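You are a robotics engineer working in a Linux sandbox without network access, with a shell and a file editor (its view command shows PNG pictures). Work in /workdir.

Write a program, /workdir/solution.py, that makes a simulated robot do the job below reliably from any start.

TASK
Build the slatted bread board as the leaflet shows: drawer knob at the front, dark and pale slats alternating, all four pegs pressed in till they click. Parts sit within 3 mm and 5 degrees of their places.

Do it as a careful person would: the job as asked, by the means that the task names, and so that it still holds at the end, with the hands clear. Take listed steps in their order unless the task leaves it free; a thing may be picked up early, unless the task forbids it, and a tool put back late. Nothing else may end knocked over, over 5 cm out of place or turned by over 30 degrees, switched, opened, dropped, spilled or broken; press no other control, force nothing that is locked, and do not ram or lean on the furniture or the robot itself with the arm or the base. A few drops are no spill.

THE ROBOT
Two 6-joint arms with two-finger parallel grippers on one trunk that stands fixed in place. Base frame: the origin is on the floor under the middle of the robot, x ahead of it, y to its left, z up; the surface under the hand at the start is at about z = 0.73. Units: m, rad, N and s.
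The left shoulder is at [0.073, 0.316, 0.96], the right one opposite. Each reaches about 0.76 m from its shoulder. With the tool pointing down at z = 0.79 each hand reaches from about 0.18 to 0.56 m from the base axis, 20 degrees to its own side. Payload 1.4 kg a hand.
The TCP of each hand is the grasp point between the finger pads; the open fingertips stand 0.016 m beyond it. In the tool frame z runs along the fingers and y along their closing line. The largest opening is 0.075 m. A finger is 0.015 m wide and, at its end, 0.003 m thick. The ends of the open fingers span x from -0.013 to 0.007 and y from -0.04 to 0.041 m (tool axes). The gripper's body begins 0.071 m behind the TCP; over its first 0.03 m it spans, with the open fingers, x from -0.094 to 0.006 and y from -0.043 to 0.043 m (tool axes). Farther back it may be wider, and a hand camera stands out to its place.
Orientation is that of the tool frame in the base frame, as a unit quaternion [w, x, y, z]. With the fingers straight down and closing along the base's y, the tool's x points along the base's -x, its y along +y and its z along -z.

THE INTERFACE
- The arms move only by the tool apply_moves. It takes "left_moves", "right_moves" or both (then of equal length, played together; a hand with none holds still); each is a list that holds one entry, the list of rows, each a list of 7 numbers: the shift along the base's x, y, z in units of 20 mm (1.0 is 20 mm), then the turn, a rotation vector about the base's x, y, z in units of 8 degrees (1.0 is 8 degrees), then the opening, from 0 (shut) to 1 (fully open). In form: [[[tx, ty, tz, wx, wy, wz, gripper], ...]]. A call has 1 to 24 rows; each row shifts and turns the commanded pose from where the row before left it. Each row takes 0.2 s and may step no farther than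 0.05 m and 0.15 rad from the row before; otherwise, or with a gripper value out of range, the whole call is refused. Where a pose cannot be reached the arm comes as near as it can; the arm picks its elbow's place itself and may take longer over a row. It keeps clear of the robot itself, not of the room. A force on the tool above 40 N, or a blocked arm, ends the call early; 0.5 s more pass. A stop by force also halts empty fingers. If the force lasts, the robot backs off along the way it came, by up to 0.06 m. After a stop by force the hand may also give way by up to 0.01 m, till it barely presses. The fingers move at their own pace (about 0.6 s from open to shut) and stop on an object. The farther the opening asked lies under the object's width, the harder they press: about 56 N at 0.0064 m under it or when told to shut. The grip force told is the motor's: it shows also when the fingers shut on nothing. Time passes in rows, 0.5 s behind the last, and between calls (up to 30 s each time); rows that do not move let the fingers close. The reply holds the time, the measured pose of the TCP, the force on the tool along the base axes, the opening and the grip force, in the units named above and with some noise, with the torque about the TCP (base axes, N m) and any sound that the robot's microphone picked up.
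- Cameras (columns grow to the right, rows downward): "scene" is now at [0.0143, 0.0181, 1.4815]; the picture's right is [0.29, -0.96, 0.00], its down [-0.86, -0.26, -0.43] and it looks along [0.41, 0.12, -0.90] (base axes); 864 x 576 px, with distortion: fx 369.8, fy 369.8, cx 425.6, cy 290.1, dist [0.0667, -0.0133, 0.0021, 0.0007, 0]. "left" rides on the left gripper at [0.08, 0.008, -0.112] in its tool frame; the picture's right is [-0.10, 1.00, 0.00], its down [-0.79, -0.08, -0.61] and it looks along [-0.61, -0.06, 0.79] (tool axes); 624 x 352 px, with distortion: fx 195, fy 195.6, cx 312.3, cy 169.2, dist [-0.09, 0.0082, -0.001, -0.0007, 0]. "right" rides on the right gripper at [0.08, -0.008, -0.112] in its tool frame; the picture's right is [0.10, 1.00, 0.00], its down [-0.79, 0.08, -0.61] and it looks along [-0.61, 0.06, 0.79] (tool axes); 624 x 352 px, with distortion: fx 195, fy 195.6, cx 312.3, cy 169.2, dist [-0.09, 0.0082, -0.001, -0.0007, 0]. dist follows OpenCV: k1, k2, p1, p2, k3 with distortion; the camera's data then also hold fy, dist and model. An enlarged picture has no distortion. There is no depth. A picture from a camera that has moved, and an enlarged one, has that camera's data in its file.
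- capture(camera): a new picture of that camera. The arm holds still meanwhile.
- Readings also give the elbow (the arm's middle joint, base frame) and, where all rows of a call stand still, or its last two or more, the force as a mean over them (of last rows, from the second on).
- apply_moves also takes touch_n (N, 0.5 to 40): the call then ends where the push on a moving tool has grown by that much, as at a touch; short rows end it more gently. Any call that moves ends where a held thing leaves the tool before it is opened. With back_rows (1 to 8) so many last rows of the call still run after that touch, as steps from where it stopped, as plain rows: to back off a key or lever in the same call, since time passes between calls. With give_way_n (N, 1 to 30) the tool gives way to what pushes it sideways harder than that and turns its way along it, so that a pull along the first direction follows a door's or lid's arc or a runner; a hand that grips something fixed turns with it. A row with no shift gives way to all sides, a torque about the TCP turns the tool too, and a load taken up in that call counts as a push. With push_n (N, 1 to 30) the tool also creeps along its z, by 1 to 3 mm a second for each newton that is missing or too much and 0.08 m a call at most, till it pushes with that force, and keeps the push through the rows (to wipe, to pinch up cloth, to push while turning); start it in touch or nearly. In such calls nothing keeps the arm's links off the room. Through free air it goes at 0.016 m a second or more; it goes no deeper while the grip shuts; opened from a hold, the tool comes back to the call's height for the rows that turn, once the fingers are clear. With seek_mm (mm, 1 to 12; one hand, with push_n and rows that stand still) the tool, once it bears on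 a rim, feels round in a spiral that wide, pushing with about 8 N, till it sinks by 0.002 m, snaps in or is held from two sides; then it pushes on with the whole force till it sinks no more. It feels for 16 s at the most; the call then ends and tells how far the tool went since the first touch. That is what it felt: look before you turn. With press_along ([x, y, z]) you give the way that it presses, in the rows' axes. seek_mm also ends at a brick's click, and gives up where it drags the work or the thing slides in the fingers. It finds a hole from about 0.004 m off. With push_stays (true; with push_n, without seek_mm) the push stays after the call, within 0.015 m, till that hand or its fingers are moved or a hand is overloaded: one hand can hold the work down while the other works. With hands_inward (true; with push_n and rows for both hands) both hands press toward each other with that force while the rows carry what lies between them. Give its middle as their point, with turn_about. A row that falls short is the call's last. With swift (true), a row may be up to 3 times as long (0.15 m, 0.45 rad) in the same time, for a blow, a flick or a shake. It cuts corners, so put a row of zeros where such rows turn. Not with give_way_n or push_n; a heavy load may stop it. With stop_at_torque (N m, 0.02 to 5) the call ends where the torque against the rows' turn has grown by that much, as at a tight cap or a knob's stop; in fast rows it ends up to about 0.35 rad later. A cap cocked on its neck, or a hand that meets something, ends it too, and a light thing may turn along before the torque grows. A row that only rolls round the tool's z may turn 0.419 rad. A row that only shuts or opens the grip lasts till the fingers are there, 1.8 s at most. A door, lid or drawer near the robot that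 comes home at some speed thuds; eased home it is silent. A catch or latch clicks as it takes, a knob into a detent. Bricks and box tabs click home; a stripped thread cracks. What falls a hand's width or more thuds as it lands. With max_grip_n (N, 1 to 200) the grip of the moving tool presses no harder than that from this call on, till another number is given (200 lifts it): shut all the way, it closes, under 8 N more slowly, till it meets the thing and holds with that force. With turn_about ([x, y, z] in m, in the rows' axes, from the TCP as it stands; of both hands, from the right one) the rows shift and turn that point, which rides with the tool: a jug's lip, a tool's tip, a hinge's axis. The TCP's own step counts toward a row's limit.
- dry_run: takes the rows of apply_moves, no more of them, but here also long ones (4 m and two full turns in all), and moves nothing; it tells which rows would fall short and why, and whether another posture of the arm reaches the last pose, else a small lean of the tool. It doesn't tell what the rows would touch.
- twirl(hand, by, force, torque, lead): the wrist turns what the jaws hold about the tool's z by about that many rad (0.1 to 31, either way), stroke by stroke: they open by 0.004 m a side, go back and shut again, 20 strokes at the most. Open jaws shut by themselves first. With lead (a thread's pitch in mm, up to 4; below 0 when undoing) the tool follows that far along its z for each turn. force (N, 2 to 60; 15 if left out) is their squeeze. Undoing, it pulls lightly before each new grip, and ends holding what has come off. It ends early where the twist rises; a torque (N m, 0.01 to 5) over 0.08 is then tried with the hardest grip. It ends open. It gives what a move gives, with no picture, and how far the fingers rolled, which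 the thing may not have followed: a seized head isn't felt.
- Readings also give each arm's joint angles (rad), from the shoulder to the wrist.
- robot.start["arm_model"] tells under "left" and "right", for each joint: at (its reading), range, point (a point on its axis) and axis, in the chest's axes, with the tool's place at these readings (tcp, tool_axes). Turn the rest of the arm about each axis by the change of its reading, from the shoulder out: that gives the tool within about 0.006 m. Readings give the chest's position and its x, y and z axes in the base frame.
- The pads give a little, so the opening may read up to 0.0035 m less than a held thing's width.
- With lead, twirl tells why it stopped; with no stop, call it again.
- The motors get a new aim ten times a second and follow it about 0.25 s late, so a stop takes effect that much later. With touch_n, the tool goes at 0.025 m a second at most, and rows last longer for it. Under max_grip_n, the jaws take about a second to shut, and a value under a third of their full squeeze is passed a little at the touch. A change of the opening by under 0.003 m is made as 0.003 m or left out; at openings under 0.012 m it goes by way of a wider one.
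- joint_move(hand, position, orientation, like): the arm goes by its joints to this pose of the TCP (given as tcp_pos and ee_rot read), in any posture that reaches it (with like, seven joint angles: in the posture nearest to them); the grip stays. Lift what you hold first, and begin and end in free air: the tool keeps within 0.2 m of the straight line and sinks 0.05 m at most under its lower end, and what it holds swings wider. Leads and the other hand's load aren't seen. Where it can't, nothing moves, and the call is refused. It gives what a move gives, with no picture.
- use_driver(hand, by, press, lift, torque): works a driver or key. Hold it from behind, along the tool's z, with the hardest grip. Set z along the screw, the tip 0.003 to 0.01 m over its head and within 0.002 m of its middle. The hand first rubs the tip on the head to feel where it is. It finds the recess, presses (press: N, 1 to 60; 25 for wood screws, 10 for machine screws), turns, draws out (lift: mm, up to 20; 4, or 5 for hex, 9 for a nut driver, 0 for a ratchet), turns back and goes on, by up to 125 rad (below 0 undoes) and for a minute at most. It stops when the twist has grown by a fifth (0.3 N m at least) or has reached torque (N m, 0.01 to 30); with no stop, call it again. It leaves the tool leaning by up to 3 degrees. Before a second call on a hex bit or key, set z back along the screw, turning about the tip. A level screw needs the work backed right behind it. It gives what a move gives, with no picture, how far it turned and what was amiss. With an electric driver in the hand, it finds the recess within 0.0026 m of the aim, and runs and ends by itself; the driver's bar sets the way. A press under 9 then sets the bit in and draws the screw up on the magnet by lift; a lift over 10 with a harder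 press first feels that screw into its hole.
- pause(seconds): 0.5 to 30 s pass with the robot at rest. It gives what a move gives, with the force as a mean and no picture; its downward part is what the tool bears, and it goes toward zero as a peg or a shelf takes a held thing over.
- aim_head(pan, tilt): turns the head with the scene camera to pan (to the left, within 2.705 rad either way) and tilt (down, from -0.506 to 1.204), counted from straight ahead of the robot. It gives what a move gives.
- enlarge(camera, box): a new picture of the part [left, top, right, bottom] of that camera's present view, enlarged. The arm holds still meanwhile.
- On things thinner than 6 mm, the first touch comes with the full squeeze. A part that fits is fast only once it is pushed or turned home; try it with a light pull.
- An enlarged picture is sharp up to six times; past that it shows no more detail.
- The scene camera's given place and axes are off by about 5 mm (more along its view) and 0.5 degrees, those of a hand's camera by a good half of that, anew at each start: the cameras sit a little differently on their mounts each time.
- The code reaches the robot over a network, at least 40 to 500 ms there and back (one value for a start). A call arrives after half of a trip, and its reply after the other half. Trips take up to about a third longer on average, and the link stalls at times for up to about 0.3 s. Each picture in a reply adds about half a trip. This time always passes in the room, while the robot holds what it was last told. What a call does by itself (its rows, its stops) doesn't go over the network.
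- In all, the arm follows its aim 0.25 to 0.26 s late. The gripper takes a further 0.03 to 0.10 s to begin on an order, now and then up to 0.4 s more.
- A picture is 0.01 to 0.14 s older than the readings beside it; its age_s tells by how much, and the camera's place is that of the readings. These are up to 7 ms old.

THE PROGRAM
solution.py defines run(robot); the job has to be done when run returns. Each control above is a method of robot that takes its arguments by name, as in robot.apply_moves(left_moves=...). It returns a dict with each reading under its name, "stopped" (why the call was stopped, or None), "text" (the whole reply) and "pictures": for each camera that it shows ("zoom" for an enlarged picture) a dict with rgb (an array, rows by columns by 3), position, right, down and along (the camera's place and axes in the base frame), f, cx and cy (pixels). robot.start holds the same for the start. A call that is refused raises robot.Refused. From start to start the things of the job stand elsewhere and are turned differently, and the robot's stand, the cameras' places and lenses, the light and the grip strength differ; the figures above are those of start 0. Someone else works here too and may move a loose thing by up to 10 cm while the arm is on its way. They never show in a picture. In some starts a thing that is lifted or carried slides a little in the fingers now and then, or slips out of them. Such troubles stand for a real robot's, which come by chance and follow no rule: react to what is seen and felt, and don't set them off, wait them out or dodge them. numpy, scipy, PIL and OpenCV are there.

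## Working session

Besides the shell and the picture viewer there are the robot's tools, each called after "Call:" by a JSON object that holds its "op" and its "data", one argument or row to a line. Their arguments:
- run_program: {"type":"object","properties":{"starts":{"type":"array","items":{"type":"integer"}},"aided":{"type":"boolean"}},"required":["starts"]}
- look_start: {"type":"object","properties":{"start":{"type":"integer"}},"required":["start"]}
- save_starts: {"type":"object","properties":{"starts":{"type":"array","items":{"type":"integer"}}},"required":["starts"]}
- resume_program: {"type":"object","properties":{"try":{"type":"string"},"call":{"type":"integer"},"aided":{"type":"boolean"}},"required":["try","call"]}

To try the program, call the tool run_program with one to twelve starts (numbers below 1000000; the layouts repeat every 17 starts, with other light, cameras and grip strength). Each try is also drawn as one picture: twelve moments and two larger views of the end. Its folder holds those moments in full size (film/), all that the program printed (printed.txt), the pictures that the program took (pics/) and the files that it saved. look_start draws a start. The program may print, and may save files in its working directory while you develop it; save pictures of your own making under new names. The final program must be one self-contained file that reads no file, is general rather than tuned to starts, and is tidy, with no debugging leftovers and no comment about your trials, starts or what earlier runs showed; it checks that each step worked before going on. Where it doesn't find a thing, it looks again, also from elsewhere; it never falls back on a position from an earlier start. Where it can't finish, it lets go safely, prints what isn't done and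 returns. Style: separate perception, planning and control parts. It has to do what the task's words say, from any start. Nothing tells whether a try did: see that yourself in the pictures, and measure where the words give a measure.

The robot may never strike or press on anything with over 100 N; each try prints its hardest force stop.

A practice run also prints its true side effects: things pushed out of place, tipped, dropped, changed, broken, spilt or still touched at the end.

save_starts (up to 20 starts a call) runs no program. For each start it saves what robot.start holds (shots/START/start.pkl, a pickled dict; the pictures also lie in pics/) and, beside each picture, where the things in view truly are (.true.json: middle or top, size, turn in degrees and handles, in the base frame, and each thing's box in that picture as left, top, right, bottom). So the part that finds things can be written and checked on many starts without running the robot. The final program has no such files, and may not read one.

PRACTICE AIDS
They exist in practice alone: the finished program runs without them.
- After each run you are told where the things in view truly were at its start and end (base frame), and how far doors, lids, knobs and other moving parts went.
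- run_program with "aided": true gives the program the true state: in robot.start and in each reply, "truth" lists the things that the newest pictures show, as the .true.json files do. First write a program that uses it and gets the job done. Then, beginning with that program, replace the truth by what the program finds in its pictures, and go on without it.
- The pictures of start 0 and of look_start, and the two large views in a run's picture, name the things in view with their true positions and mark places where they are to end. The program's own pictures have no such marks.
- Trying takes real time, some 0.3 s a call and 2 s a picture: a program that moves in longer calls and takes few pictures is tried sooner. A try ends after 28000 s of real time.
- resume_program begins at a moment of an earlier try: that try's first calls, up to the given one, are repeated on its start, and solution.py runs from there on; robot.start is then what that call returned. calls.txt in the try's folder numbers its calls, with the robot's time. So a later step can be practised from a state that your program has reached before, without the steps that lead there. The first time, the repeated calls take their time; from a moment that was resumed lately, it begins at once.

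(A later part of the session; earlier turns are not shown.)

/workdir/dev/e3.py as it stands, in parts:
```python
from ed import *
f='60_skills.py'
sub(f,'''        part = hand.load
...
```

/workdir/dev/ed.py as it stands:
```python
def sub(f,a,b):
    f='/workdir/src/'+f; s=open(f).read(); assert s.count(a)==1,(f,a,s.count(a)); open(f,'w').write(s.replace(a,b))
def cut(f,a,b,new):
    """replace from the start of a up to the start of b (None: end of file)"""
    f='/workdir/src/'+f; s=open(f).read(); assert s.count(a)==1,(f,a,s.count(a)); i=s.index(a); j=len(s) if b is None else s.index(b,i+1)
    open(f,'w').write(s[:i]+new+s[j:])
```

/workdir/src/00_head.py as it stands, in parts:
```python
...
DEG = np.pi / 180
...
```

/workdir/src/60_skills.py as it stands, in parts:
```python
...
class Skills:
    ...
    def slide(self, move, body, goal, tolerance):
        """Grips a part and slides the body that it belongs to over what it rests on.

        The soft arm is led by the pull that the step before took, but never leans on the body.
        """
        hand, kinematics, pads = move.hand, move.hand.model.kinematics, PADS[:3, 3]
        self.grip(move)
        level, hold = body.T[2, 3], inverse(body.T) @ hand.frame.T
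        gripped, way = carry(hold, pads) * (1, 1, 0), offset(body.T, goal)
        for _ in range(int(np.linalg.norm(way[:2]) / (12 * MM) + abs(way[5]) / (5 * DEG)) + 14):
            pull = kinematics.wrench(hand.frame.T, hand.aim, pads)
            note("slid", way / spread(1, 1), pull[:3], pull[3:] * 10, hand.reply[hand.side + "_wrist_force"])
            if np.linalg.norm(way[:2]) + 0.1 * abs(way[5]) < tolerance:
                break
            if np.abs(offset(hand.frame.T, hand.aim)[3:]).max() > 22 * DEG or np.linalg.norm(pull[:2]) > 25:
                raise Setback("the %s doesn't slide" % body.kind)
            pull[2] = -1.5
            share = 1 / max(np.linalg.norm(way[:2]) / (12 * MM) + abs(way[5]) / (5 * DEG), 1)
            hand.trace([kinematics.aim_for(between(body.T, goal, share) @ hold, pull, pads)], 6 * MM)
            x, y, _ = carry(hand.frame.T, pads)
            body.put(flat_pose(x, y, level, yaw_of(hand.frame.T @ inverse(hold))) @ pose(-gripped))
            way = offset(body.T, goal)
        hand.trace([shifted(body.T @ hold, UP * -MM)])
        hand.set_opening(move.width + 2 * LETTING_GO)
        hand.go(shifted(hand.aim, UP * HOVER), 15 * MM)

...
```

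Call:
{"op": "run_program", "data": {
  "starts": [51,52,54,55,56,57,59,60,63,64,65,66],
  "aided": true
}}

```text
start 51: the program ran to its end; ended at 199 s after 139 calls; force stops 0; side effects: none; picture: runs/013_start51/film.png
truly, at the start (base frame, m): bread board base middle [0.461, 0.191, 0.741], turned -89.0 degrees; notched rail middle [0.347, -0.002, 0.755], turned -92.0 degrees; notched rail middle [0.345, -0.068, 0.755], turned -92.0 degrees; back rail middle [0.548, 0.52, 0.755], turned -90.0 degrees; crumb drawer middle [0.34, -0.2, 0.755], turned -92.0 degrees; dark slat middle [0.258, 0.52, 0.752], turned -90.0 degrees; pale slat middle [0.422, 0.52, 0.752], turned -90.0 degrees; dark slat middle [0.299, 0.52, 0.752], turned -90.0 degrees; pale slat middle [0.34, 0.52, 0.752], turned -90.0 degrees; dark slat middle [0.381, 0.52, 0.752], turned -90.0 degrees; pale slat middle [0.504, 0.52, 0.752], turned -90.0 degrees; dark slat middle [0.463, 0.52, 0.752], turned -90.0 degrees; keeper strip middle [0.489, -0.135, 0.75], turned -2.0 degrees; keeper strip middle [0.539, -0.136, 0.75], turned -2.0 degrees; locking peg middle [0.28, 0.36, 0.769], turned -90.0 degrees; locking peg middle [0.35, 0.36, 0.769], turned -90.0 degrees
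truly, at the end (base frame, m): bread board base middle [0.458, 0.19, 0.741], turned -88.0 degrees; notched rail middle [0.457, 0.278, 0.761], turned -89.0 degrees; notched rail middle [0.461, 0.101, 0.761], turned 92.0 degrees; back rail middle [0.548, 0.52, 0.755], turned -90.0 degrees; crumb drawer middle [0.34, -0.2, 0.755], turned -92.0 degrees; dark slat middle [0.258, 0.52, 0.752], turned -90.0 degrees; pale slat middle [0.422, 0.52, 0.752], turned -90.0 degrees; dark slat middle [0.299, 0.52, 0.752], turned -90.0 degrees; pale slat middle [0.34, 0.52, 0.752], turned -90.0 degrees; dark slat middle [0.381, 0.52, 0.752], turned -90.0 degrees; pale slat middle [0.504, 0.52, 0.752], turned -90.0 degrees; dark slat middle [0.463, 0.52, 0.752], turned -90.0 degrees; keeper strip middle [0.489, -0.135, 0.75], turned -2.0 degrees; keeper strip middle [0.539, -0.136, 0.75], turned -2.0 degrees; locking peg middle [0.28, 0.36, 0.769], turned -90.0 degrees; locking peg middle [0.35, 0.36, 0.769], turned -90.0 degrees
Stopped, because the base doesn't slide. Not done: right rail, left rail, back rail, drawer, dark slat 7, dark slat 5, dark slat 3, dark slat 1, pale slat 6, pale slat 4, pale slat 2, right keeper, left keeper, back right peg, back left peg, front right peg, front left peg, pressing the back right peg, pressing the back left peg, pressing the front right peg, pressing the front left peg.
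done 2 clicked 0 real 648

start 52: the program ran to its end; ended at 914 s after 666 calls; force stops 0; side effects: none; picture: runs/013_start52/film.png
truly, at the start (base frame, m): bread board base middle [0.452, 0.078, 0.741], turned -86.0 degrees; notched rail middle [0.262, 0.076, 0.747], turned 162.0 degrees; notched rail middle [0.361, -0.154, 0.755], turned -92.0 degrees; back rail middle [0.548, 0.42, 0.755], turned -90.0 degrees; crumb drawer middle [0.357, -0.286, 0.755], turned -92.0 degrees; dark slat middle [0.258, 0.42, 0.752], turned -90.0 degrees; pale slat middle [0.422, 0.42, 0.752], turned -90.0 degrees; dark slat middle [0.299, 0.42, 0.752], turned -90.0 degrees; pale slat middle [0.34, 0.42, 0.752], turned -90.0 degrees; dark slat middle [0.381, 0.42, 0.752], turned -90.0 degrees; pale slat middle [0.504, 0.42, 0.752], turned -90.0 degrees; dark slat middle [0.463, 0.42, 0.752], turned -90.0 degrees; keeper strip middle [0.506, -0.22, 0.75], turned -2.0 degrees; keeper strip middle [0.556, -0.221, 0.75], turned -2.0 degrees; locking peg middle [0.28, 0.26, 0.769], turned -90.0 degrees; locking peg middle [0.35, 0.26, 0.769], turned -90.0 degrees
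truly, at the end (base frame, m): bread board base middle [0.418, 0.077, 0.741], turned -88.0 degrees; notched rail middle [0.421, -0.011, 0.761], turned 92.0 degrees; notched rail middle [0.414, 0.165, 0.761], turned -87.0 degrees; back rail middle [0.52, 0.081, 0.761], turned 92.0 degrees; crumb drawer middle [0.4, 0.078, 0.761], turned -88.0 degrees; dark slat middle [0.495, 0.081, 0.772], turned 92.0 degrees; pale slat middle [0.418, 0.078, 0.772], turned 93.0 degrees; dark slat middle [0.443, 0.079, 0.772], turned 93.0 degrees; pale slat middle [0.47, 0.079, 0.772], turned 92.0 degrees; dark slat middle [0.392, 0.077, 0.772], turned 92.0 degrees; pale slat middle [0.366, 0.076, 0.772], turned -87.0 degrees; dark slat middle [0.339, 0.074, 0.772], turned -87.0 degrees; keeper strip middle [0.421, -0.011, 0.782], turned -87.0 degrees; keeper strip middle [0.414, 0.165, 0.782], turned 92.0 degrees; locking peg middle [0.519, -0.007, 0.768], turned -38.0 degrees; locking peg middle [0.512, 0.169, 0.768], turned -100.0 degrees
done 17 clicked 4 real 3718

start 54: the program ran to its end; ended at 231 s after 150 calls; force stops 0; side effects: none; picture: runs/013_start54/film.png
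truly, at the start (base frame, m): bread board base middle [0.499, 0.033, 0.741], turned -92.0 degrees; notched rail middle [0.322, 0.014, 0.747], turned -164.0 degrees; notched rail middle [0.397, -0.228, 0.755], turned 91.0 degrees; back rail middle [0.598, 0.37, 0.755], turned -90.0 degrees; crumb drawer middle [0.402, -0.349, 0.755], turned -91.0 degrees; dark slat middle [0.308, 0.37, 0.752], turned -90.0 degrees; pale slat middle [0.472, 0.37, 0.752], turned -90.0 degrees; dark slat middle [0.349, 0.37, 0.752], turned -90.0 degrees; pale slat middle [0.39, 0.37, 0.752], turned -90.0 degrees; dark slat middle [0.431, 0.37, 0.752], turned -90.0 degrees; pale slat middle [0.554, 0.37, 0.752], turned -90.0 degrees; dark slat middle [0.513, 0.37, 0.752], turned -90.0 degrees; keeper strip middle [0.55, -0.281, 0.75], turned -1.0 degrees; keeper strip middle [0.6, -0.282, 0.75], turned -1.0 degrees; locking peg middle [0.33, 0.21, 0.769], turned -90.0 degrees; locking peg middle [0.4, 0.21, 0.769], turned -90.0 degrees
truly, at the end (base frame, m): bread board base middle [0.459, 0.03, 0.741], turned -91.0 degrees; notched rail middle [0.457, -0.058, 0.761], turned 90.0 degrees; notched rail middle [0.46, 0.118, 0.761], turned -91.0 degrees; back rail middle [0.598, 0.37, 0.755], turned -90.0 degrees; crumb drawer middle [0.402, -0.349, 0.755], turned -91.0 degrees; dark slat middle [0.308, 0.37, 0.752], turned -90.0 degrees; pale slat middle [0.472, 0.37, 0.752], turned -90.0 degrees; dark slat middle [0.349, 0.37, 0.752], turned -90.0 degrees; pale slat middle [0.39, 0.37, 0.752], turned -90.0 degrees; dark slat middle [0.431, 0.37, 0.752], turned -90.0 degrees; pale slat middle [0.554, 0.37, 0.752], turned -90.0 degrees; dark slat middle [0.513, 0.37, 0.752], turned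 -90.0 degrees; keeper strip middle [0.55, -0.281, 0.75], turned -1.0 degrees; keeper strip middle [0.6, -0.282, 0.75], turned -1.0 degrees; locking peg middle [0.33, 0.21, 0.769], turned -90.0 degrees; locking peg middle [0.4, 0.21, 0.769], turned -90.0 degrees
Stopped, because the base doesn't slide. Not done: right rail, left rail, back rail, drawer, dark slat 7, dark slat 5, dark slat 3, dark slat 1, pale slat 6, pale slat 4, pale slat 2, right keeper, left keeper, back right peg, back left peg, front right peg, front left peg, pressing the back right peg, pressing the back left peg, pressing the front right peg, pressing the front left peg.
done 2 clicked 0 real 781

start 55: the program ran to its end; ended at 1020 s after 626 calls; force stops 0; side effects: crumb keeper on the floor; crumb peg on the floor; picture: runs/013_start55/film.png
truly, at the start (base frame, m): bread board base middle [0.502, 0.183, 0.741], turned -89.0 degrees; notched rail middle [0.289, 0.087, 0.753], turned 3.0 degrees; notched rail middle [0.401, -0.052, 0.755], turned -91.0 degrees; back rail middle [0.598, 0.52, 0.755], turned -90.0 degrees; crumb drawer middle [0.377, -0.19, 0.755], turned -70.0 degrees; dark slat middle [0.308, 0.52, 0.752], turned -90.0 degrees; pale slat middle [0.478, 0.568, 0.751], turned -95.0 degrees; dark slat middle [0.349, 0.52, 0.752], turned -90.0 degrees; pale slat middle [0.39, 0.52, 0.752], turned -90.0 degrees; dark slat middle [0.431, 0.52, 0.752], turned -90.0 degrees; pale slat middle [0.554, 0.52, 0.752], turned -90.0 degrees; dark slat middle [0.513, 0.52, 0.752], turned -90.0 degrees; keeper strip middle [0.546, -0.117, 0.75], turned -1.0 degrees; keeper strip middle [0.596, -0.118, 0.75], turned -1.0 degrees; locking peg middle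 [0.33, 0.36, 0.769], turned -90.0 degrees; locking peg middle [0.4, 0.36, 0.769], turned -90.0 degrees
truly, at the end (base frame, m): bread board base middle [0.402, 0.178, 0.741], turned -89.0 degrees; notched rail middle [0.4, 0.267, 0.761], turned -89.0 degrees; notched rail middle [0.403, 0.09, 0.761], turned 91.0 degrees; back rail middle [0.504, 0.18, 0.761], turned 91.0 degrees; crumb drawer middle [0.383, 0.178, 0.761], turned -89.0 degrees; dark slat middle [0.479, 0.18, 0.772], turned -89.0 degrees; pale slat middle [0.401, 0.179, 0.772], turned 91.0 degrees; dark slat middle [0.427, 0.179, 0.772], turned -89.0 degrees; pale slat middle [0.454, 0.179, 0.772], turned -89.0 degrees; dark slat middle [0.375, 0.178, 0.772], turned -89.0 degrees; pale slat middle [0.349, 0.178, 0.772], turned 91.0 degrees; dark slat middle [0.323, 0.178, 0.772], turned -89.0 degrees; keeper strip middle [0.22, 0.371, 0.012], turned -55.0 degrees; keeper strip middle [0.403, 0.308, 0.742], turned -91.0 degrees; locking peg middle [0.134, 0.322, 0.012], turned -4.0 degrees; locking peg middle [0.393, 0.338, 0.769], turned -94.0 degrees
Stopped, because the peg has shifted in the fingers. Not done: back right peg, back left peg, front right peg, front left peg, pressing the back right peg, pressing the back left peg, pressing the front right peg, pressing the front left peg.
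done 13 clicked 0 real 3549

start 56: the program ran to its end; ended at 957 s after 659 calls; force stops 0; side effects: none; picture: runs/013_start56/film.png
truly, at the start (base frame, m): bread board base middle [0.482, 0.036, 0.741], turned -89.0 degrees; notched rail middle [0.383, -0.166, 0.755], turned -86.0 degrees; notched rail middle [0.388, -0.231, 0.755], turned -86.0 degrees; back rail middle [0.598, 0.37, 0.755], turned -90.0 degrees; crumb drawer middle [0.386, -0.355, 0.755], turned 91.0 degrees; dark slat middle [0.308, 0.37, 0.752], turned -90.0 degrees; pale slat middle [0.472, 0.37, 0.752], turned -90.0 degrees; dark slat middle [0.349, 0.37, 0.752], turned -90.0 degrees; pale slat middle [0.39, 0.37, 0.752], turned -90.0 degrees; dark slat middle [0.431, 0.37, 0.752], turned -90.0 degrees; pale slat middle [0.554, 0.37, 0.752], turned -90.0 degrees; dark slat middle [0.513, 0.37, 0.752], turned -90.0 degrees; keeper strip middle [0.538, -0.282, 0.75], turned 4.0 degrees; keeper strip middle [0.588, -0.278, 0.75], turned 4.0 degrees; locking peg middle [0.33, 0.21, 0.769], turned -90.0 degrees; locking peg middle [0.4, 0.21, 0.769], turned -90.0 degrees
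truly, at the end (base frame, m): bread board base middle [0.405, 0.016, 0.741], turned -87.0 degrees; notched rail middle [0.409, -0.072, 0.761], turned 93.0 degrees; notched rail middle [0.399, 0.104, 0.761], turned -87.0 degrees; back rail middle [0.506, 0.021, 0.761], turned 93.0 degrees; crumb drawer middle [0.386, 0.016, 0.761], turned -87.0 degrees; dark slat middle [0.482, 0.02, 0.772], turned 93.0 degrees; pale slat middle [0.405, 0.017, 0.772], turned -87.0 degrees; dark slat middle [0.43, 0.017, 0.772], turned 93.0 degrees; pale slat middle [0.456, 0.018, 0.772], turned 93.0 degrees; dark slat middle [0.379, 0.015, 0.772], turned -87.0 degrees; pale slat middle [0.353, 0.013, 0.772], turned -87.0 degrees; dark slat middle [0.327, 0.011, 0.772], turned -87.0 degrees; keeper strip middle [0.409, -0.072, 0.782], turned -87.0 degrees; keeper strip middle [0.399, 0.104, 0.782], turned -87.0 degrees; locking peg middle [0.507, -0.066, 0.768], turned 179.0 degrees; locking peg middle [0.497, 0.11, 0.768], turned -56.0 degrees
done 17 clicked 4 real 3726

start 57: the program ran to its end; ended at 1043 s after 639 calls; force stops 0; side effects: none; picture: runs/013_start57/film.png
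truly, at the start (base frame, m): bread board base middle [0.49, 0.01, 0.741], turned -92.0 degrees; notched rail middle [0.324, -0.049, 0.752], turned -179.0 degrees; notched rail middle [0.401, -0.221, 0.755], turned -94.0 degrees; back rail middle [0.598, 0.37, 0.755], turned -90.0 degrees; crumb drawer middle [0.391, -0.353, 0.755], turned -94.0 degrees; dark slat middle [0.308, 0.37, 0.752], turned -90.0 degrees; pale slat middle [0.472, 0.37, 0.752], turned -90.0 degrees; dark slat middle [0.349, 0.37, 0.752], turned -90.0 degrees; pale slat middle [0.39, 0.37, 0.752], turned -90.0 degrees; dark slat middle [0.431, 0.37, 0.752], turned -90.0 degrees; pale slat middle [0.554, 0.37, 0.752], turned -90.0 degrees; dark slat middle [0.513, 0.37, 0.752], turned -90.0 degrees; keeper strip middle [0.542, -0.294, 0.75], turned -4.0 degrees; keeper strip middle [0.592, -0.297, 0.75], turned -4.0 degrees; locking peg middle [0.33, 0.21, 0.769], turned -90.0 degrees; locking peg middle [0.4, 0.21, 0.769], turned -90.0 degrees
truly, at the end (base frame, m): bread board base middle [0.39, 0.022, 0.741], turned -90.0 degrees; notched rail middle [0.39, 0.11, 0.761], turned -90.0 degrees; notched rail middle [0.389, -0.067, 0.761], turned 90.0 degrees; back rail middle [0.493, 0.021, 0.761], turned 90.0 degrees; crumb drawer middle [0.371, 0.021, 0.761], turned -90.0 degrees; dark slat middle [0.468, 0.021, 0.772], turned 90.0 degrees; pale slat middle [0.39, 0.022, 0.772], turned -90.0 degrees; dark slat middle [0.416, 0.021, 0.772], turned -90.0 degrees; pale slat middle [0.442, 0.022, 0.772], turned -90.0 degrees; dark slat middle [0.364, 0.023, 0.772], turned -90.0 degrees; pale slat middle [0.338, 0.022, 0.772], turned -90.0 degrees; dark slat middle [0.312, 0.023, 0.772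], turned -90.0 degrees; keeper strip middle [0.389, -0.067, 0.782], turned 90.0 degrees; keeper strip middle [0.391, 0.11, 0.782], turned 90.0 degrees; locking peg middle [0.487, -0.067, 0.768], turned 179.0 degrees; locking peg middle [0.489, 0.109, 0.768], turned -160.0 degrees
done 17 clicked 4 real 4154

start 59: the program ran to its end; ended at 1006 s after 637 calls; force stops 0; side effects: none; picture: runs/013_start59/film.png
truly, at the start (base frame, m): bread board base middle [0.436, 0.058, 0.741], turned -88.0 degrees; notched rail middle [0.259, 0.01, 0.752], turned 1.0 degrees; notched rail middle [0.354, -0.172, 0.755], turned -95.0 degrees; back rail middle [0.548, 0.42, 0.755], turned -90.0 degrees; crumb drawer middle [0.343, -0.303, 0.755], turned -95.0 degrees; dark slat middle [0.258, 0.42, 0.752], turned -90.0 degrees; pale slat middle [0.422, 0.42, 0.752], turned -90.0 degrees; dark slat middle [0.299, 0.42, 0.752], turned -90.0 degrees; pale slat middle [0.34, 0.42, 0.752], turned -90.0 degrees; dark slat middle [0.381, 0.42, 0.752], turned -90.0 degrees; pale slat middle [0.504, 0.42, 0.752], turned -90.0 degrees; dark slat middle [0.463, 0.42, 0.752], turned -90.0 degrees; keeper strip middle [0.495, -0.245, 0.75], turned -5.0 degrees; keeper strip middle [0.545, -0.249, 0.75], turned -5.0 degrees; locking peg middle [0.28, 0.26, 0.769], turned -90.0 degrees; locking peg middle [0.35, 0.26, 0.769], turned -90.0 degrees
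truly, at the end (base frame, m): bread board base middle [0.4, 0.066, 0.741], turned -91.0 degrees; notched rail middle [0.399, -0.022, 0.761], turned 89.0 degrees; notched rail middle [0.402, 0.155, 0.761], turned -91.0 degrees; back rail middle [0.502, 0.065, 0.761], turned 89.0 degrees; crumb drawer middle [0.381, 0.065, 0.761], turned -90.0 degrees; dark slat middle [0.479, 0.066, 0.772], turned 89.0 degrees; pale slat middle [0.4, 0.067, 0.772], turned -91.0 degrees; dark slat middle [0.323, 0.068, 0.772], turned 89.0 degrees; pale slat middle [0.453, 0.066, 0.772], turned 89.0 degrees; dark slat middle [0.427, 0.067, 0.772], turned -91.0 degrees; pale slat middle [0.349, 0.068, 0.772], turned -91.0 degrees; dark slat middle [0.375, 0.068, 0.772], turned -91.0 degrees; keeper strip middle [0.399, -0.02, 0.782], turned 88.0 degrees; keeper strip middle [0.305, 0.365, 0.758], turned 21.0 degrees; locking peg middle [0.497, -0.023, 0.795], turned 167.0 degrees; locking peg middle [0.34, 0.274, 0.768], turned 124.0 degrees
Stopped, because the holder isn't where it was. Not done: back right peg, back left peg, front right peg, front left peg, pressing the back right peg, pressing the back left peg, pressing the front right peg, pressing the front left peg.
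done 14 clicked 0 real 3727

start 60: the program ran to its end; ended at 923 s after 624 calls; force stops 0; side effects: none; picture: runs/013_start60/film.png
truly, at the start (base frame, m): bread board base middle [0.446, 0.089, 0.741], turned -92.0 degrees; notched rail middle [0.258, 0.076, 0.747], turned 179.0 degrees; notched rail middle [0.352, -0.168, 0.755], turned -90.0 degrees; back rail middle [0.548, 0.42, 0.755], turned -90.0 degrees; crumb drawer middle [0.352, -0.3, 0.755], turned -90.0 degrees; dark slat middle [0.258, 0.42, 0.752], turned -90.0 degrees; pale slat middle [0.422, 0.42, 0.752], turned -90.0 degrees; dark slat middle [0.299, 0.42, 0.752], turned -90.0 degrees; pale slat middle [0.34, 0.42, 0.752], turned -90.0 degrees; dark slat middle [0.381, 0.42, 0.752], turned -90.0 degrees; pale slat middle [0.504, 0.42, 0.752], turned -90.0 degrees; dark slat middle [0.463, 0.42, 0.752], turned -90.0 degrees; keeper strip middle [0.498, -0.23, 0.75], turned 0.0 degrees; keeper strip middle [0.548, -0.23, 0.75], turned 0.0 degrees; locking peg middle [0.28, 0.26, 0.769], turned -90.0 degrees; locking peg middle [0.35, 0.26, 0.769], turned -90.0 degrees
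truly, at the end (base frame, m): bread board base middle [0.395, 0.071, 0.741], turned -88.0 degrees; notched rail middle [0.398, -0.017, 0.761], turned 92.0 degrees; notched rail middle [0.392, 0.159, 0.761], turned -88.0 degrees; back rail middle [0.497, 0.074, 0.761], turned 92.0 degrees; crumb drawer middle [0.376, 0.07, 0.761], turned -87.0 degrees; dark slat middle [0.473, 0.074, 0.772], turned 92.0 degrees; pale slat middle [0.395, 0.072, 0.772], turned -88.0 degrees; dark slat middle [0.421, 0.072, 0.772], turned 92.0 degrees; pale slat middle [0.447, 0.073, 0.772], turned 92.0 degrees; dark slat middle [0.369, 0.07, 0.772], turned 92.0 degrees; pale slat middle [0.344, 0.07, 0.772], turned -88.0 degrees; dark slat middle [0.317, 0.069, 0.772], turned -88.0 degrees; keeper strip middle [0.398, -0.017, 0.782], turned 92.0 degrees; keeper strip middle [0.392, 0.159, 0.782], turned 92.0 degrees; locking peg middle [0.49, 0.162, 0.768], turned -88.0 degrees; locking peg middle [0.496, -0.014, 0.768], turned -148.0 degrees
done 17 clicked 4 real 3841

start 63: the program ran to its end; ended at 758 s after 411 calls; force stops 0; side effects: none; picture: runs/013_start63/film.png
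truly, at the start (base frame, m): bread board base middle [0.46, 0.079, 0.741], turned -94.0 degrees; notched rail middle [0.329, -0.097, 0.755], turned -90.0 degrees; notched rail middle [0.329, -0.163, 0.755], turned -90.0 degrees; back rail middle [0.548, 0.42, 0.755], turned -90.0 degrees; crumb drawer middle [0.328, -0.295, 0.755], turned -90.0 degrees; dark slat middle [0.258, 0.42, 0.752], turned -90.0 degrees; pale slat middle [0.422, 0.42, 0.752], turned -90.0 degrees; dark slat middle [0.299, 0.42, 0.752], turned -90.0 degrees; pale slat middle [0.34, 0.42, 0.752], turned -90.0 degrees; dark slat middle [0.381, 0.42, 0.752], turned -90.0 degrees; pale slat middle [0.504, 0.42, 0.752], turned -90.0 degrees; dark slat middle [0.463, 0.42, 0.752], turned -90.0 degrees; keeper strip middle [0.475, -0.226, 0.75], turned 0.0 degrees; keeper strip middle [0.525, -0.226, 0.75], turned 0.0 degrees; locking peg middle [0.28, 0.26, 0.769], turned -90.0 degrees; locking peg middle [0.359, 0.28, 0.744], turned 136.0 degrees
truly, at the end (base frame, m): bread board base middle [0.409, 0.07, 0.741], turned -88.0 degrees; notched rail middle [0.406, 0.158, 0.761], turned -88.0 degrees; notched rail middle [0.411, -0.019, 0.761], turned 92.0 degrees; back rail middle [0.511, 0.072, 0.761], turned 92.0 degrees; crumb drawer middle [0.39, 0.07, 0.761], turned -89.0 degrees; dark slat middle [0.484, 0.07, 0.779], turned 90.0 degrees; pale slat middle [0.422, 0.42, 0.752], turned -90.0 degrees; dark slat middle [0.435, 0.07, 0.772], turned 92.0 degrees; pale slat middle [0.34, 0.42, 0.752], turned -90.0 degrees; dark slat middle [0.383, 0.069, 0.772], turned 92.0 degrees; pale slat middle [0.504, 0.42, 0.752], turned -90.0 degrees; dark slat middle [0.331, 0.067, 0.772], turned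 -88.0 degrees; keeper strip middle [0.475, -0.226, 0.75], turned 0.0 degrees; keeper strip middle [0.525, -0.226, 0.75], turned 0.0 degrees; locking peg middle [0.28, 0.26, 0.769], turned -90.0 degrees; locking peg middle [0.36, 0.281, 0.744], turned 70.0 degrees
Stopped, because a part isn't in its place. Not done: dark slat 7, pale slat 6, pale slat 4, pale slat 2, right keeper, left keeper, back right peg, back left peg, front right peg, front left peg, pressing the back right peg, pressing the back left peg, pressing the front right peg, pressing the front left peg.
done 7 clicked 0 real 2552

start 64: the program ran to its end; ended at 1022 s after 676 calls; force stops 0; side effects: none; picture: runs/013_start64/film.png
truly, at the start (base frame, m): bread board base middle [0.544, -0.02, 0.741], turned -82.0 degrees; notched rail middle [0.431, -0.205, 0.755], turned -86.0 degrees; notched rail middle [0.435, -0.271, 0.755], turned -86.0 degrees; back rail middle [0.649, 0.331, 0.755], turned -89.0 degrees; crumb drawer middle [0.444, -0.403, 0.755], turned -86.0 degrees; dark slat middle [0.359, 0.325, 0.752], turned -89.0 degrees; pale slat middle [0.523, 0.329, 0.752], turned -89.0 degrees; dark slat middle [0.4, 0.326, 0.752], turned -89.0 degrees; pale slat middle [0.441, 0.327, 0.752], turned -89.0 degrees; dark slat middle [0.482, 0.328, 0.752], turned -89.0 degrees; pale slat middle [0.605, 0.33, 0.752], turned -89.0 degrees; dark slat middle [0.564, 0.329, 0.752], turned -89.0 degrees; keeper strip middle [0.585, -0.323, 0.75], turned 4.0 degrees; keeper strip middle [0.635, -0.32, 0.75], turned 4.0 degrees; locking peg middle [0.385, 0.165, 0.769], turned -89.0 degrees; locking peg middle [0.455, 0.167, 0.769], turned -89.0 degrees
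truly, at the end (base frame, m): bread board base middle [0.401, -0.028, 0.741], turned -86.0 degrees; notched rail middle [0.395, 0.06, 0.761], turned -86.0 degrees; notched rail middle [0.407, -0.116, 0.761], turned 94.0 degrees; back rail middle [0.503, -0.02, 0.761], turned 94.0 degrees; crumb drawer middle [0.381, -0.03, 0.761], turned -86.0 degrees; dark slat middle [0.479, -0.023, 0.772], turned -86.0 degrees; pale slat middle [0.401, -0.028, 0.772], turned 94.0 degrees; dark slat middle [0.427, -0.027, 0.772], turned -86.0 degrees; pale slat middle [0.453, -0.025, 0.772], turned -86.0 degrees; dark slat middle [0.375, -0.03, 0.772], turned -86.0 degrees; pale slat middle [0.349, -0.031, 0.772], turned -86.0 degrees; dark slat middle [0.323, -0.034, 0.772], turned -86.0 degrees; keeper strip middle [0.406, -0.116, 0.782], turned -86.0 degrees; keeper strip middle [0.395, 0.06, 0.783], turned 94.0 degrees; locking peg middle [0.505, -0.109, 0.768], turned -85.0 degrees; locking peg middle [0.493, 0.067, 0.768], turned -155.0 degrees
done 17 clicked 4 real 3914

start 65: the program ran to its end; ended at 1043 s after 709 calls; force stops 0; side effects: none; picture: runs/013_start65/film.png
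truly, at the start (base frame, m): bread board base middle [0.448, 0.069, 0.741], turned -94.0 degrees; notched rail middle [0.354, -0.09, 0.755], turned -91.0 degrees; notched rail middle [0.352, -0.156, 0.755], turned -91.0 degrees; back rail middle [0.546, 0.425, 0.755], turned -91.0 degrees; crumb drawer middle [0.349, -0.288, 0.755], turned -91.0 degrees; dark slat middle [0.256, 0.431, 0.752], turned -91.0 degrees; pale slat middle [0.42, 0.428, 0.752], turned -91.0 degrees; dark slat middle [0.297, 0.43, 0.752], turned -91.0 degrees; pale slat middle [0.338, 0.429, 0.752], turned -91.0 degrees; dark slat middle [0.379, 0.429, 0.752], turned -91.0 degrees; pale slat middle [0.502, 0.426, 0.752], turned -91.0 degrees; dark slat middle [0.461, 0.427, 0.752], turned -91.0 degrees; keeper strip middle [0.497, -0.221, 0.75], turned -1.0 degrees; keeper strip middle [0.547, -0.222, 0.75], turned -1.0 degrees; locking peg middle [0.275, 0.27, 0.769], turned -91.0 degrees; locking peg middle [0.345, 0.269, 0.769], turned -91.0 degrees
truly, at the end (base frame, m): bread board base middle [0.395, 0.08, 0.741], turned -89.0 degrees; notched rail middle [0.394, 0.168, 0.761], turned -89.0 degrees; notched rail middle [0.396, -0.008, 0.761], turned 91.0 degrees; back rail middle [0.497, 0.081, 0.761], turned 91.0 degrees; crumb drawer middle [0.377, 0.081, 0.761], turned -89.0 degrees; dark slat middle [0.473, 0.082, 0.772], turned 90.0 degrees; pale slat middle [0.395, 0.081, 0.772], turned 91.0 degrees; dark slat middle [0.421, 0.081, 0.772], turned 91.0 degrees; pale slat middle [0.447, 0.081, 0.772], turned 91.0 degrees; dark slat middle [0.369, 0.081, 0.772], turned 91.0 degrees; pale slat middle [0.342, 0.08, 0.772], turned -89.0 degrees; dark slat middle [0.317,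 0.08, 0.772], turned 91.0 degrees; keeper strip middle [0.395, -0.008, 0.782], turned -90.0 degrees; keeper strip middle [0.394, 0.168, 0.782], turned 91.0 degrees; locking peg middle [0.494, -0.007, 0.768], turned -41.0 degrees; locking peg middle [0.492, 0.169, 0.768], turned -91.0 degrees
done 17 clicked 4 real 3974

start 66: the program ran to its end; ended at 991 s after 732 calls; force stops 0; side effects: none; picture: runs/013_start66/film.png
truly, at the start (base frame, m): bread board base middle [0.45, 0.031, 0.741], turned -92.0 degrees; notched rail middle [0.333, -0.147, 0.755], turned -92.0 degrees; notched rail middle [0.331, -0.213, 0.755], turned -92.0 degrees; back rail middle [0.546, 0.381, 0.755], turned -89.0 degrees; crumb drawer middle [0.327, -0.345, 0.755], turned -92.0 degrees; dark slat middle [0.256, 0.376, 0.752], turned -89.0 degrees; pale slat middle [0.42, 0.379, 0.752], turned -89.0 degrees; dark slat middle [0.297, 0.377, 0.752], turned -89.0 degrees; pale slat middle [0.338, 0.377, 0.752], turned -89.0 degrees; dark slat middle [0.379, 0.378, 0.752], turned -89.0 degrees; pale slat middle [0.502, 0.38, 0.752], turned -89.0 degrees; dark slat middle [0.461, 0.379, 0.752], turned -89.0 degrees; keeper strip middle [0.475, -0.28, 0.75], turned -2.0 degrees; keeper strip middle [0.525, -0.281, 0.75], turned -2.0 degrees; locking peg middle [0.281, 0.238, 0.744], turned -176.0 degrees; locking peg middle [0.351, 0.218, 0.769], turned -89.0 degrees
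truly, at the end (base frame, m): bread board base middle [0.415, 0.024, 0.741], turned -88.0 degrees; notched rail middle [0.412, 0.112, 0.761], turned -88.0 degrees; notched rail middle [0.418, -0.064, 0.761], turned 92.0 degrees; back rail middle [0.518, 0.027, 0.761], turned 92.0 degrees; crumb drawer middle [0.395, 0.023, 0.761], turned -88.0 degrees; dark slat middle [0.442, 0.025, 0.772], turned 92.0 degrees; pale slat middle [0.416, 0.024, 0.772], turned -88.0 degrees; dark slat middle [0.494, 0.026, 0.772], turned 92.0 degrees; pale slat middle [0.468, 0.025, 0.772], turned 92.0 degrees; dark slat middle [0.39, 0.024, 0.772], turned -88.0 degrees; pale slat middle [0.364, 0.022, 0.772], turned -88.0 degrees; dark slat middle [0.337, 0.022, 0.772], turned -88.0 degrees; keeper strip middle [0.418, -0.064, 0.782], turned 92.0 degrees; keeper strip middle [0.412, 0.112, 0.783], turned -88.0 degrees; locking peg middle [0.32, -0.067, 0.768], turned 37.0 degrees; locking peg middle [0.516, -0.06, 0.768], turned -178.0 degrees
done 17 clicked 4 real 3918
```

```bash
cd /workdir/dev; rm -f ../snaps/011_*; (nohup sh -c 'for r in 55 63 52 56 57 51; do python snap.py 013_start$r; done' > ../tmp/s1.txt 2>&1 &) ; (nohup sh -c 'for r in 59 64 65 66 60 54; do python snap.py 013_start$r; done' > ../tmp/s2.txt 2>&1 &); for r in 51 54; do grep -E "DRAG|slid |SETBACK|REACH|STOP" ../runs/013_start$r/notes.txt | cut -c1-170 | head -24; done; for r in 52 56 57 59 60 63 64 65 66 55; do echo $r $(grep -c "slid " ../runs/013_start$r/notes.txt) $(grep -E "SETBACK" ../runs/013_start$r/notes.txt | cut -d' ' -f1,4- | cut -c1-50 | tr '\n' ';'); done
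```

```text
81 119 DRAG left 0.02 [ 20.3 -69.2  -0.   -0.    0.   -1.7]
87 128 slid [ 21.  -69.8  -0.   -0.    0.   -1.9] [-0.  -0.6 -0.5] [ 1.4 -0.3 -0.1] [ 0.4 -1.   2. ]
88 129 slid [ 19.2 -68.3  -0.    0.    0.   -1.7] [ 3.1 -3.  -2.4] [ 5.6 11.9 -1. ] [6.  0.  4.2]
89 130 slid [ 18.  -66.4  -0.    0.    0.   -1.7] [13.8 -3.5 -3.1] [ 5.5 43.3 -1.1] [-1.   1.6  1. ]
90 132 slid [ 16.6 -63.8  -0.    0.    0.   -2.1] [33.8 -5.6 -3.2] [ 8.6 98.2 -2. ] [1.8 2.6 1.3]
90 132 SETBACK the base doesn't slide
98 140 DRAG left 0.67 [ 18.4 -67.2   0.   -0.    0.   -2.5]
104 152 slid [ 18.7 -67.2  -0.   -0.    0.   -2.4] [-5.2  0.5 -0.4] [ -1.  -13.3   0.2] [2.5 0.8 3.7]
105 153 slid [ 17.9 -66.6  -0.    0.    0.   -2.3] [-33.4  -1.7   2.5] [  1.7 -81.6  -0.2] [5.3 1.5 4. ]
105 153 SETBACK the base doesn't slide
113 160 DRAG left 0.69 [ 18.4 -67.2  -0.   -0.    0.   -2.4]
120 172 slid [ 18.2 -67.3  -0.   -0.    0.   -2.5] [-29.4  13.8   1. ] [-35.  -75.8  -0.4] [-2.2  0.2 -0.4]
120 172 SETBACK the base doesn't slide
128 180 DRAG left 0.94 [ 17.7 -67.5  -0.1  -0.    0.   -2.6]
135 192 slid [ 18.1 -67.5  -0.1  -0.    0.   -2.5] [-46.1   2.2   0.8] [  -5.3 -116.6    1.4] [-0.4  0.5  0.7]
135 192 SETBACK the base doesn't slide
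87 132 DRAG left 1.45 [  16.8 -105.8   -0.    -0.     0.     1.6]
93 143 slid [  15.9 -106.5   -0.    -0.     0.     1.4] [-15.3   7.    0.1] [-17.5 -39.4  -1.4] [-2.4  0.   0.6]
94 145 slid [  14.1 -104.7   -0.     0.     0.     1.3] [-22.9   9.4   1.6] [-23.7 -52.6  -2.4] [ 5.9 -1.   2.7]
95 146 slid [ 13.4 -99.4  -0.    0.    0.    1. ] [-14.    4.1   1.2] [-11.6 -25.3  -1.6] [ 0.6  1.5 -0.1]
96 148 slid [ 10.5 -94.2  -0.    0.    0.    0.2] [-30.7  12.4   2.1] [-32.2 -65.   -5.3] [7.2 0.3 1.9]
96 148 SETBACK the base doesn't slide
104 156 DRAG left 1.66 [ 10.1 -98.5  -0.1  -0.    0.   -0.7]
110 169 slid [ 10.7 -99.   -0.1  -0.    0.   -0.7] [ 1.3 -0.9  3. ] [3.  4.4 0.8] [-1.6  0.4 -0.1]
111 170 slid [  9.2 -96.2  -0.1   0.    0.   -0.5] [ 17.  -11.8  -2.7] [28.6 49.5  4.1] [ 6.7 -1.   3.1]
112 172 slid [  6.7 -90.7  -0.1   0.    0.   -1.5] [10.9 -7.8 -0.8] [18.4 35.7  2.3] [4.2 0.8 1. ]
113 173 slid [  5.  -85.5  -0.1   0.    0.   -2.4] [-9.3  0.6  2.3] [ -3.4 -13.3  -1.2] [ 6.2 -0.3  0.8]
114 174 slid [  3.8 -76.7  -0.1   0.    0.   -2.9] [ 25.6 -17.   -2.6] [40.7 78.   1.6] [ 6.5 -0.2  2.5]
114 174 SETBACK the base doesn't slide
122 182 DRAG left 1.23 [  3.7 -81.3  -0.2  -0.    0.   -3.8]
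128 196 slid [  4.4 -81.3  -0.2  -0.    0.   -3.7] [-33.2  13.6   1.7] [-35.  -85.1   3.3] [ 1.4 -0.8 -0.4]
128 196 SETBACK the base doesn't slide
136 204 DRAG right 1.53 [  3.9 -81.3  -0.3   0.    0.   -3.8]
142 217 slid [  4.3 -81.3  -0.3   0.    0.1  -3.7] [-7.5 -5.3  1. ] [ 12.7 -19.4   0.8] [-2.6 -1.   1.6]
143 219 slid [  5.7 -79.3  -0.2   0.    0.   -3.2] [2.3 1.2 0.2] [-3.9 11.  -0.8] [5.7 0.1 2.9]
144 220 slid [  6.1 -75.   -0.2   0.    0.   -2.4] [-19.5 -11.7   1.7] [ 28.2 -41.6   2.6] [ 0.8 -0.9  1.3]
145 221 slid [  7.5 -68.9  -0.2   0.    0.   -1.6] [-8.6 -5.8  0.6] [ 12.4 -10.6   2.2] [6.1 2.  1.9]
146 223 slid [  8.3 -60.5  -0.2   0.    0.   -0.5] [-34.9 -22.7   1.9] [ 54.2 -77.5   7.3] [ 2.7 -0.5  0.8]
146 223 SETBACK the base doesn't slide
52 10 76 the base doesn't slide;97 the base doesn't slide;
56 10
57 15 89 the base doesn't slide;
59 9 233 the dark didn't go in;590 something holds the left hand back;599 the holder isn't where it was;607 the holder isn't where it was;615 the holder isn't where it was;
60 11 75 the base doesn't slide;
63 11 105 the base doesn't slide;141 the back slipped out of the fingers;326 a part isn't in its place;355 a part isn't in its place;383 a part isn't in its place;411 a part isn't in its place;
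64 18 111 the base doesn't slide;127 the base doesn't slide;
65 13 107 the base doesn't slide;123 the base doesn't slide;
66 13 110 the base doesn't slide;131 the base doesn't slide;336 a part isn't in its place;442 the keeper slipped out of the fingers;
55 8 30 the base isn't where it was;356 the pale slipped out of the fingers;366 the pale isn't where it was;377 the pale isn't where it was;411 the pale isn't where it was;424 something holds the left hand back;599 something holds the left hand back;603 the left camera doesn't show what it should;608 the peg has shifted in the fingers;613 the peg has shifted in the fingers;
```

```bash
cd /workdir/dev; cat > _e.py <<'E'
from ed import *
sub('60_skills.py','''.max() > 22 * DEG or np.linalg.norm(pull[:2]) > 25:''','''.max() > 22 * DEG:''')
E
python _e.py; awk '$1>=545 && $1<=600' ../runs/013_start59/notes.txt | cut -c1-125 | grep -v "^[0-9]* [0-9]* second" | head -70
```

```text
546 888 seen base 0.91 0.91 [ 1.3 -0.7 -0.   0.   0.   0.1]
547 888 seen keeper 0.91 0.90 [-1.8 -0.   0.  -0.   0.  -0.2]
547 888 held 0.84 [28 23] [ 0.6 -0.2  0.  -0.1 -0.3 -0. ]
550 892 seen keeper 0.84 0.84 [ 0.5  0.5  0.  -0.   0.   0.1]
550 892 held 0.84 [65 21] [ 0.4 -0.   0.3  0.5  0.9  0.1]
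553 896 aimed [ 0.3 -0.1  0.1]
554 900 felt [-0.5  0.3 21.4]
555 900 gate 23.20 [-0.5 -1.1 20.6]
559 903 seen keeper 0.96 0.96 [ 1.3 -2.6  0.   0.  -0.  -0.4]
559 903 held 0.85 [54 24] [ 0.2 -0.1 -0.3  0.  -1.2 -0. ]
559 903 peck [0. 0. 0.] hole [-0.7 -2.5] peg [-3.2  0.9] 2.50 ray [ 5.8 -0.6]
563 910 felt [-0.8  0.1 17.9]
564 910 gate 15.00 [ 0.1 -0.5 18.9]
567 912 seen keeper 0.98 0.98 [ 0.3  2.4  0.   0.  -0.  -0.6]
567 912 held 0.78 [56 21] [ 1.7 -0.7 -1.1 -0.6 -2.9 -0. ]
567 912 peck [0. 0. 0.] hole [ 0.7 -0.1] peg [-4.8  1.2] 2.50 ray [ 5.8 -0.5]
571 919 felt [-1.4  0.2 19.2]
572 919 gate 15.00 [-0.8 -1.  20.3]
575 921 seen keeper 0.97 0.97 [-0.3  0.2  0.   0.  -0.  -0.3]
575 921 held 0.61 [53 22] [ 2.1 -0.6  0.4 -0.6 -2.1  0. ]
575 921 slid? 0.71 [53 23] [ 2.  -0.8  0.2 -0.5 -8.8  1. ]
575 921 peck [1.6 0.  0. ] hole [1.  0.1] peg [-3.9  1.2] 2.50 ray [ 5.4 -0.5]
579 928 felt [-0.6 -1.6 20.5]
580 928 gate 15.00 [ 0.6 -1.4 22.9]
584 931 seen keeper 1.00 1.00 [ 0.1  0.2  0.   0.   0.  -0.2]
584 931 held 0.60 [56 22] [ 1.1 -0.6 -0.4 -0.8 -1.3  0.1]
584 931 slid? 0.71 [53 22] [ 1.  -0.7  0.6 -0.7 -9.8  1.3]
584 931 peck [-1.6  0.   0. ] hole [1.5 0.3] peg [-2.6  1.2] 2.50 ray [ 5.1 -0.4]
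588 938 felt [10.4  0.2 16.7]
589 938 gate 15.00 [13.  -0.3 20.3]
590 940 SETBACK something holds the left hand back
595 946 seen holder 0.71 0.71 [ 0.5 -0.4  0.   0.   0.   0. ]
595 946 held 0.35 [29 48] [-0.9 -1.  -1.8 -0.3  1.1  0.3]
595 946 slid? 0.41 [29 45] [-0.4 -0.7 -7.1 -0.5  4.9  2.3]
598 951 look? 0.42 235 [ 0.6 -1.   0.9  0.2 -0.2 -0.1]
598 951 look? 0.49 240 [ 1.3 -0.5  2.4  0.8 -0.9 -0.1]
598 951 look? 0.51 262 [  6.2  -2.1 -11.5  -2.3  -0.9  -0.3]
599 951 seen holder 0.33 0.33 [-0.6 -2.2 -0.   0.   0.   0. ]
599 951 seen holder 0.32 0.26 [ 0.2 -2.3  0.   0.   0.   0. ]
599 951 SETBACK the holder isn't where it was
```

```bash
cd /workdir/dev; cat t53.py; cat ../tmp/s1.txt ../tmp/s2.txt; sleep 200; python t53.py 013_start59 keeper 550 555 559 564 567 572 575 580 584 589 590;  python t53.py 013_start59 peg 550 555 559 564 567 572 575 580 584 589 590
```

```text
# truth of named things relative to the base (base frame: x right, y back)
from lib import *
run,name=sys.argv[1:3]; calls=[]
for a in sys.argv[3:]: calls+=list(range(int(a.split('-')[0]),int(a.split('-')[-1])+1))
S,L=pickle.load(open(f'/workdir/runs/{run}/log.pkl','rb')); B=None
for k,r in enumerate([S]+[x[2] for x in L]):
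    for t in r.get('truth',[]):
        if 'base' in t['name']: B=t
    if k in calls:
        yaw=(B['yaw']+90+90)%180-180; R=rotation(UP*yaw*DEG)
        out=[]
        for t in r.get('truth',[]):
            if name in t['name']:
                p=(np.array(t['centre'])-np.r_[B['centre'][:2],0.73])@R*1e3
                if name=='base': p=np.array(t['centre'])*1e3
                if name=='base' or np.abs(p[:2]).max()<float(os.environ.get('R',140)): out.append('(%.0f %.0f %.0f) y%.0f t%d'%(*p,(t['yaw']-(yaw if name!='base' else 0)+90)%180-90,t['tilt']))
        print(k,L[k-1][0][:5],*out,r.get('heard') or '',r.get('stopped') or '')
550 enlar (86 1 52) y-1 t0 (-90 -1 52) y0 t0  
555 enlar (86 1 52) y-1 t0 (-89 -3 52) y0 t0  
559 enlar (86 1 52) y-1 t0 (-89 -3 52) y0 t0  
564 enlar (86 1 52) y-1 t0 (-88 0 52) y-1 t0  
567 enlar (86 1 52) y-1 t0 (-88 0 52) y-1 t0  
572 enlar (86 1 53) y-1 t0 (-88 -1 52) y-1 t0  
575 enlar (86 1 52) y-1 t0 (-88 -1 52) y-1 t0  
580 enlar (86 1 53) y-1 t0 (-88 0 52) y-1 t0  
584 enlar (86 1 52) y-1 t0 (-88 0 52) y-1 t0  
589 enlar (86 1 53) y-1 t0 (-91 2 54) y-3 t1  
590 apply (86 1 52) y-1 t0 (-92 2 58) y-3 t3  
550 enlar (87 99 65) y78 t0 (-91 89 92) y-70 t13  
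555 enlar (87 99 65) y78 t0 (-89 95 83) y-70 t0  
559 enlar (87 99 65) y78 t0 (-88 95 82) y-70 t0  
564 enlar (87 99 65) y78 t0 (-86 99 79) y-70 t1  
567 enlar (87 99 65) y78 t0 (-86 99 81) y-70 t1  
572 enlar (87 99 65) y78 t0 (-86 100 79) y-70 t4  
575 enlar (87 99 65) y78 t0 (-86 101 79) y-70 t4  
580 enlar (87 99 65) y78 t0 (-85 102 79) y-70 t6  
584 enlar (87 99 65) y78 t0 (-85 102 79) y-70 t6  
589 enlar (87 99 65) y78 t0 (-86 108 78) y-76 t18  
590 apply (87 99 65) y78 t0 (-87 107 77) y-75 t19  
```

```bash
cd /workdir/dev; grep -E "peck|SETBACK|MOVE|gate 15|SOUND" ../runs/013_start55/notes.txt | awk '$1>=335' | cut -c1-125; python t53.py 013_start55 peg 555 560 565 570 575 580 585 590 595 598 599 600; python t53.py 013_start55 keeper 555 560 570 580 590 595 598 599 600 602; cat ../tmp/s1.txt ../tmp/s2.txt
```

```text
347 564 MOVE pale slat 4 left 1.23 0 False w 12.00 p 15.00
356 582 SETBACK the pale slipped out of the fingers
362 587 MOVE pale slat 4 left 0.09 0 False w 12.00 p 0.00
366 604 SETBACK the pale isn't where it was
373 612 MOVE pale slat 4 left 0.36 0 False w 12.00 p 0.00
377 622 SETBACK the pale isn't where it was
384 629 MOVE pale slat 4 left 0.12 0 False w 12.00 p 0.00
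406 674 MOVE pale slat 2 left 6.89 -15 False w 12.00 p 20.00
411 685 SETBACK the pale isn't where it was
418 693 MOVE pale slat 2 left 7.63 -15 False w 12.00 p 20.00
424 708 SETBACK something holds the left hand back
431 716 MOVE pale slat 2 left 7.74 -15 False w 12.00 p 20.00
479 805 MOVE right keeper right 2.58 0 False w 24.00 p 20.00
500 837 MOVE left keeper right 11.47 -14 True w 24.00 p 5.00
515 865 MOVE left keeper left 0.00 0 False w 24.00 p 0.00
539 902 MOVE back right peg left 0.40 0 False w 16.00 p 20.00
563 935 peck [0. 0. 0.] hole [ 0.1 -0.3] peg [-2.9  1.7] 2.50 ray [ 5.2 -3.4]
568 942 gate 15.00 [ 1.2 -0.5 19.9]
571 944 peck [0. 0. 0.] hole [-0.3 -0.1] peg [-2.5  1.1] 2.50 ray [ 5.1 -3.2]
576 950 gate 15.00 [ 1.9 -0.5 21.7]
580 953 peck [1.6 0.  0. ] hole [-0.6  0.7] peg [-4.2  2.1] 2.50 ray [ 4.9 -3.2]
585 960 gate 15.00 [ 7.2 -4.3 21.8]
589 963 peck [-1.6  0.   0. ] hole [2.1 0.8] peg [-5.4  3.2] 2.50 ray [ 4.7 -3.1]
594 970 gate 15.00 [ 1.  -2.8 18.8]
598 973 peck [0.  1.6 0. ] hole [2.9 1.4] peg [-1.7  0.4] 1.69 ray [ 4.4 -2.9]
599 976 SETBACK something holds the left hand back
603 983 SETBACK the left camera doesn't show what it should
608 990 SETBACK the peg has shifted in the fingers
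613 996 SETBACK the peg has shifted in the fingers
624 1014 SOUND thud
555 apply (84 95 88) y36 t13  
560 apply (87 99 81) y36 t1  
565 apply (86 100 80) y36 t3  
570 enlar (85 99 79) y36 t3  
575 apply (86 101 79) y36 t4  
580 enlar (86 102 79) y36 t5  
585 enlar (89 104 78) y36 t10  
590 apply (90 102 73) y35 t13  
595 apply (90 102 72) y35 t13  
598 enlar (90 102 72) y35 t13  
599 apply (84 109 85) y35 t15  
600 apply (72 94 72) y35 t18  
555 apply (87 0 52) y0 t0 (-89 1 52) y0 t0  
560 apply (87 -1 52) y0 t0 (-89 1 52) y0 t0  
570 enlar (86 0 52) y1 t0 (-89 1 52) y0 t0  
580 enlar (86 1 52) y1 t0 (-89 1 52) y0 t0  
590 apply (90 1 56) y2 t2 (-90 1 52) y0 t0  
595 apply (95 1 57) y4 t3 (-90 1 52) y0 t0  
598 enlar (95 1 57) y4 t3 (-90 1 52) y0 t0  
599 apply (124 17 64) y26 t21 (-90 1 52) y0 t0  
600 apply (111 1 54) y26 t6 (-90 1 52) y0 t0  
602 apply (-134 1 20) y-2 t129  
Stopped, because the peg has shifted in the fingers. Not done: back right peg, back left peg, front right peg, front left peg, pressing the back right peg, pressing the back left peg, pressing the front right peg, pressing the front left peg.
013_start55 448 626 626
Stopped, because the holder isn't where it was. Not done: back right peg, back left peg, front right peg, front left peg, pressing the back right peg, pressing the back left peg, pressing the front right peg, pressing the front left peg.
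013_start59 448 637 637
```

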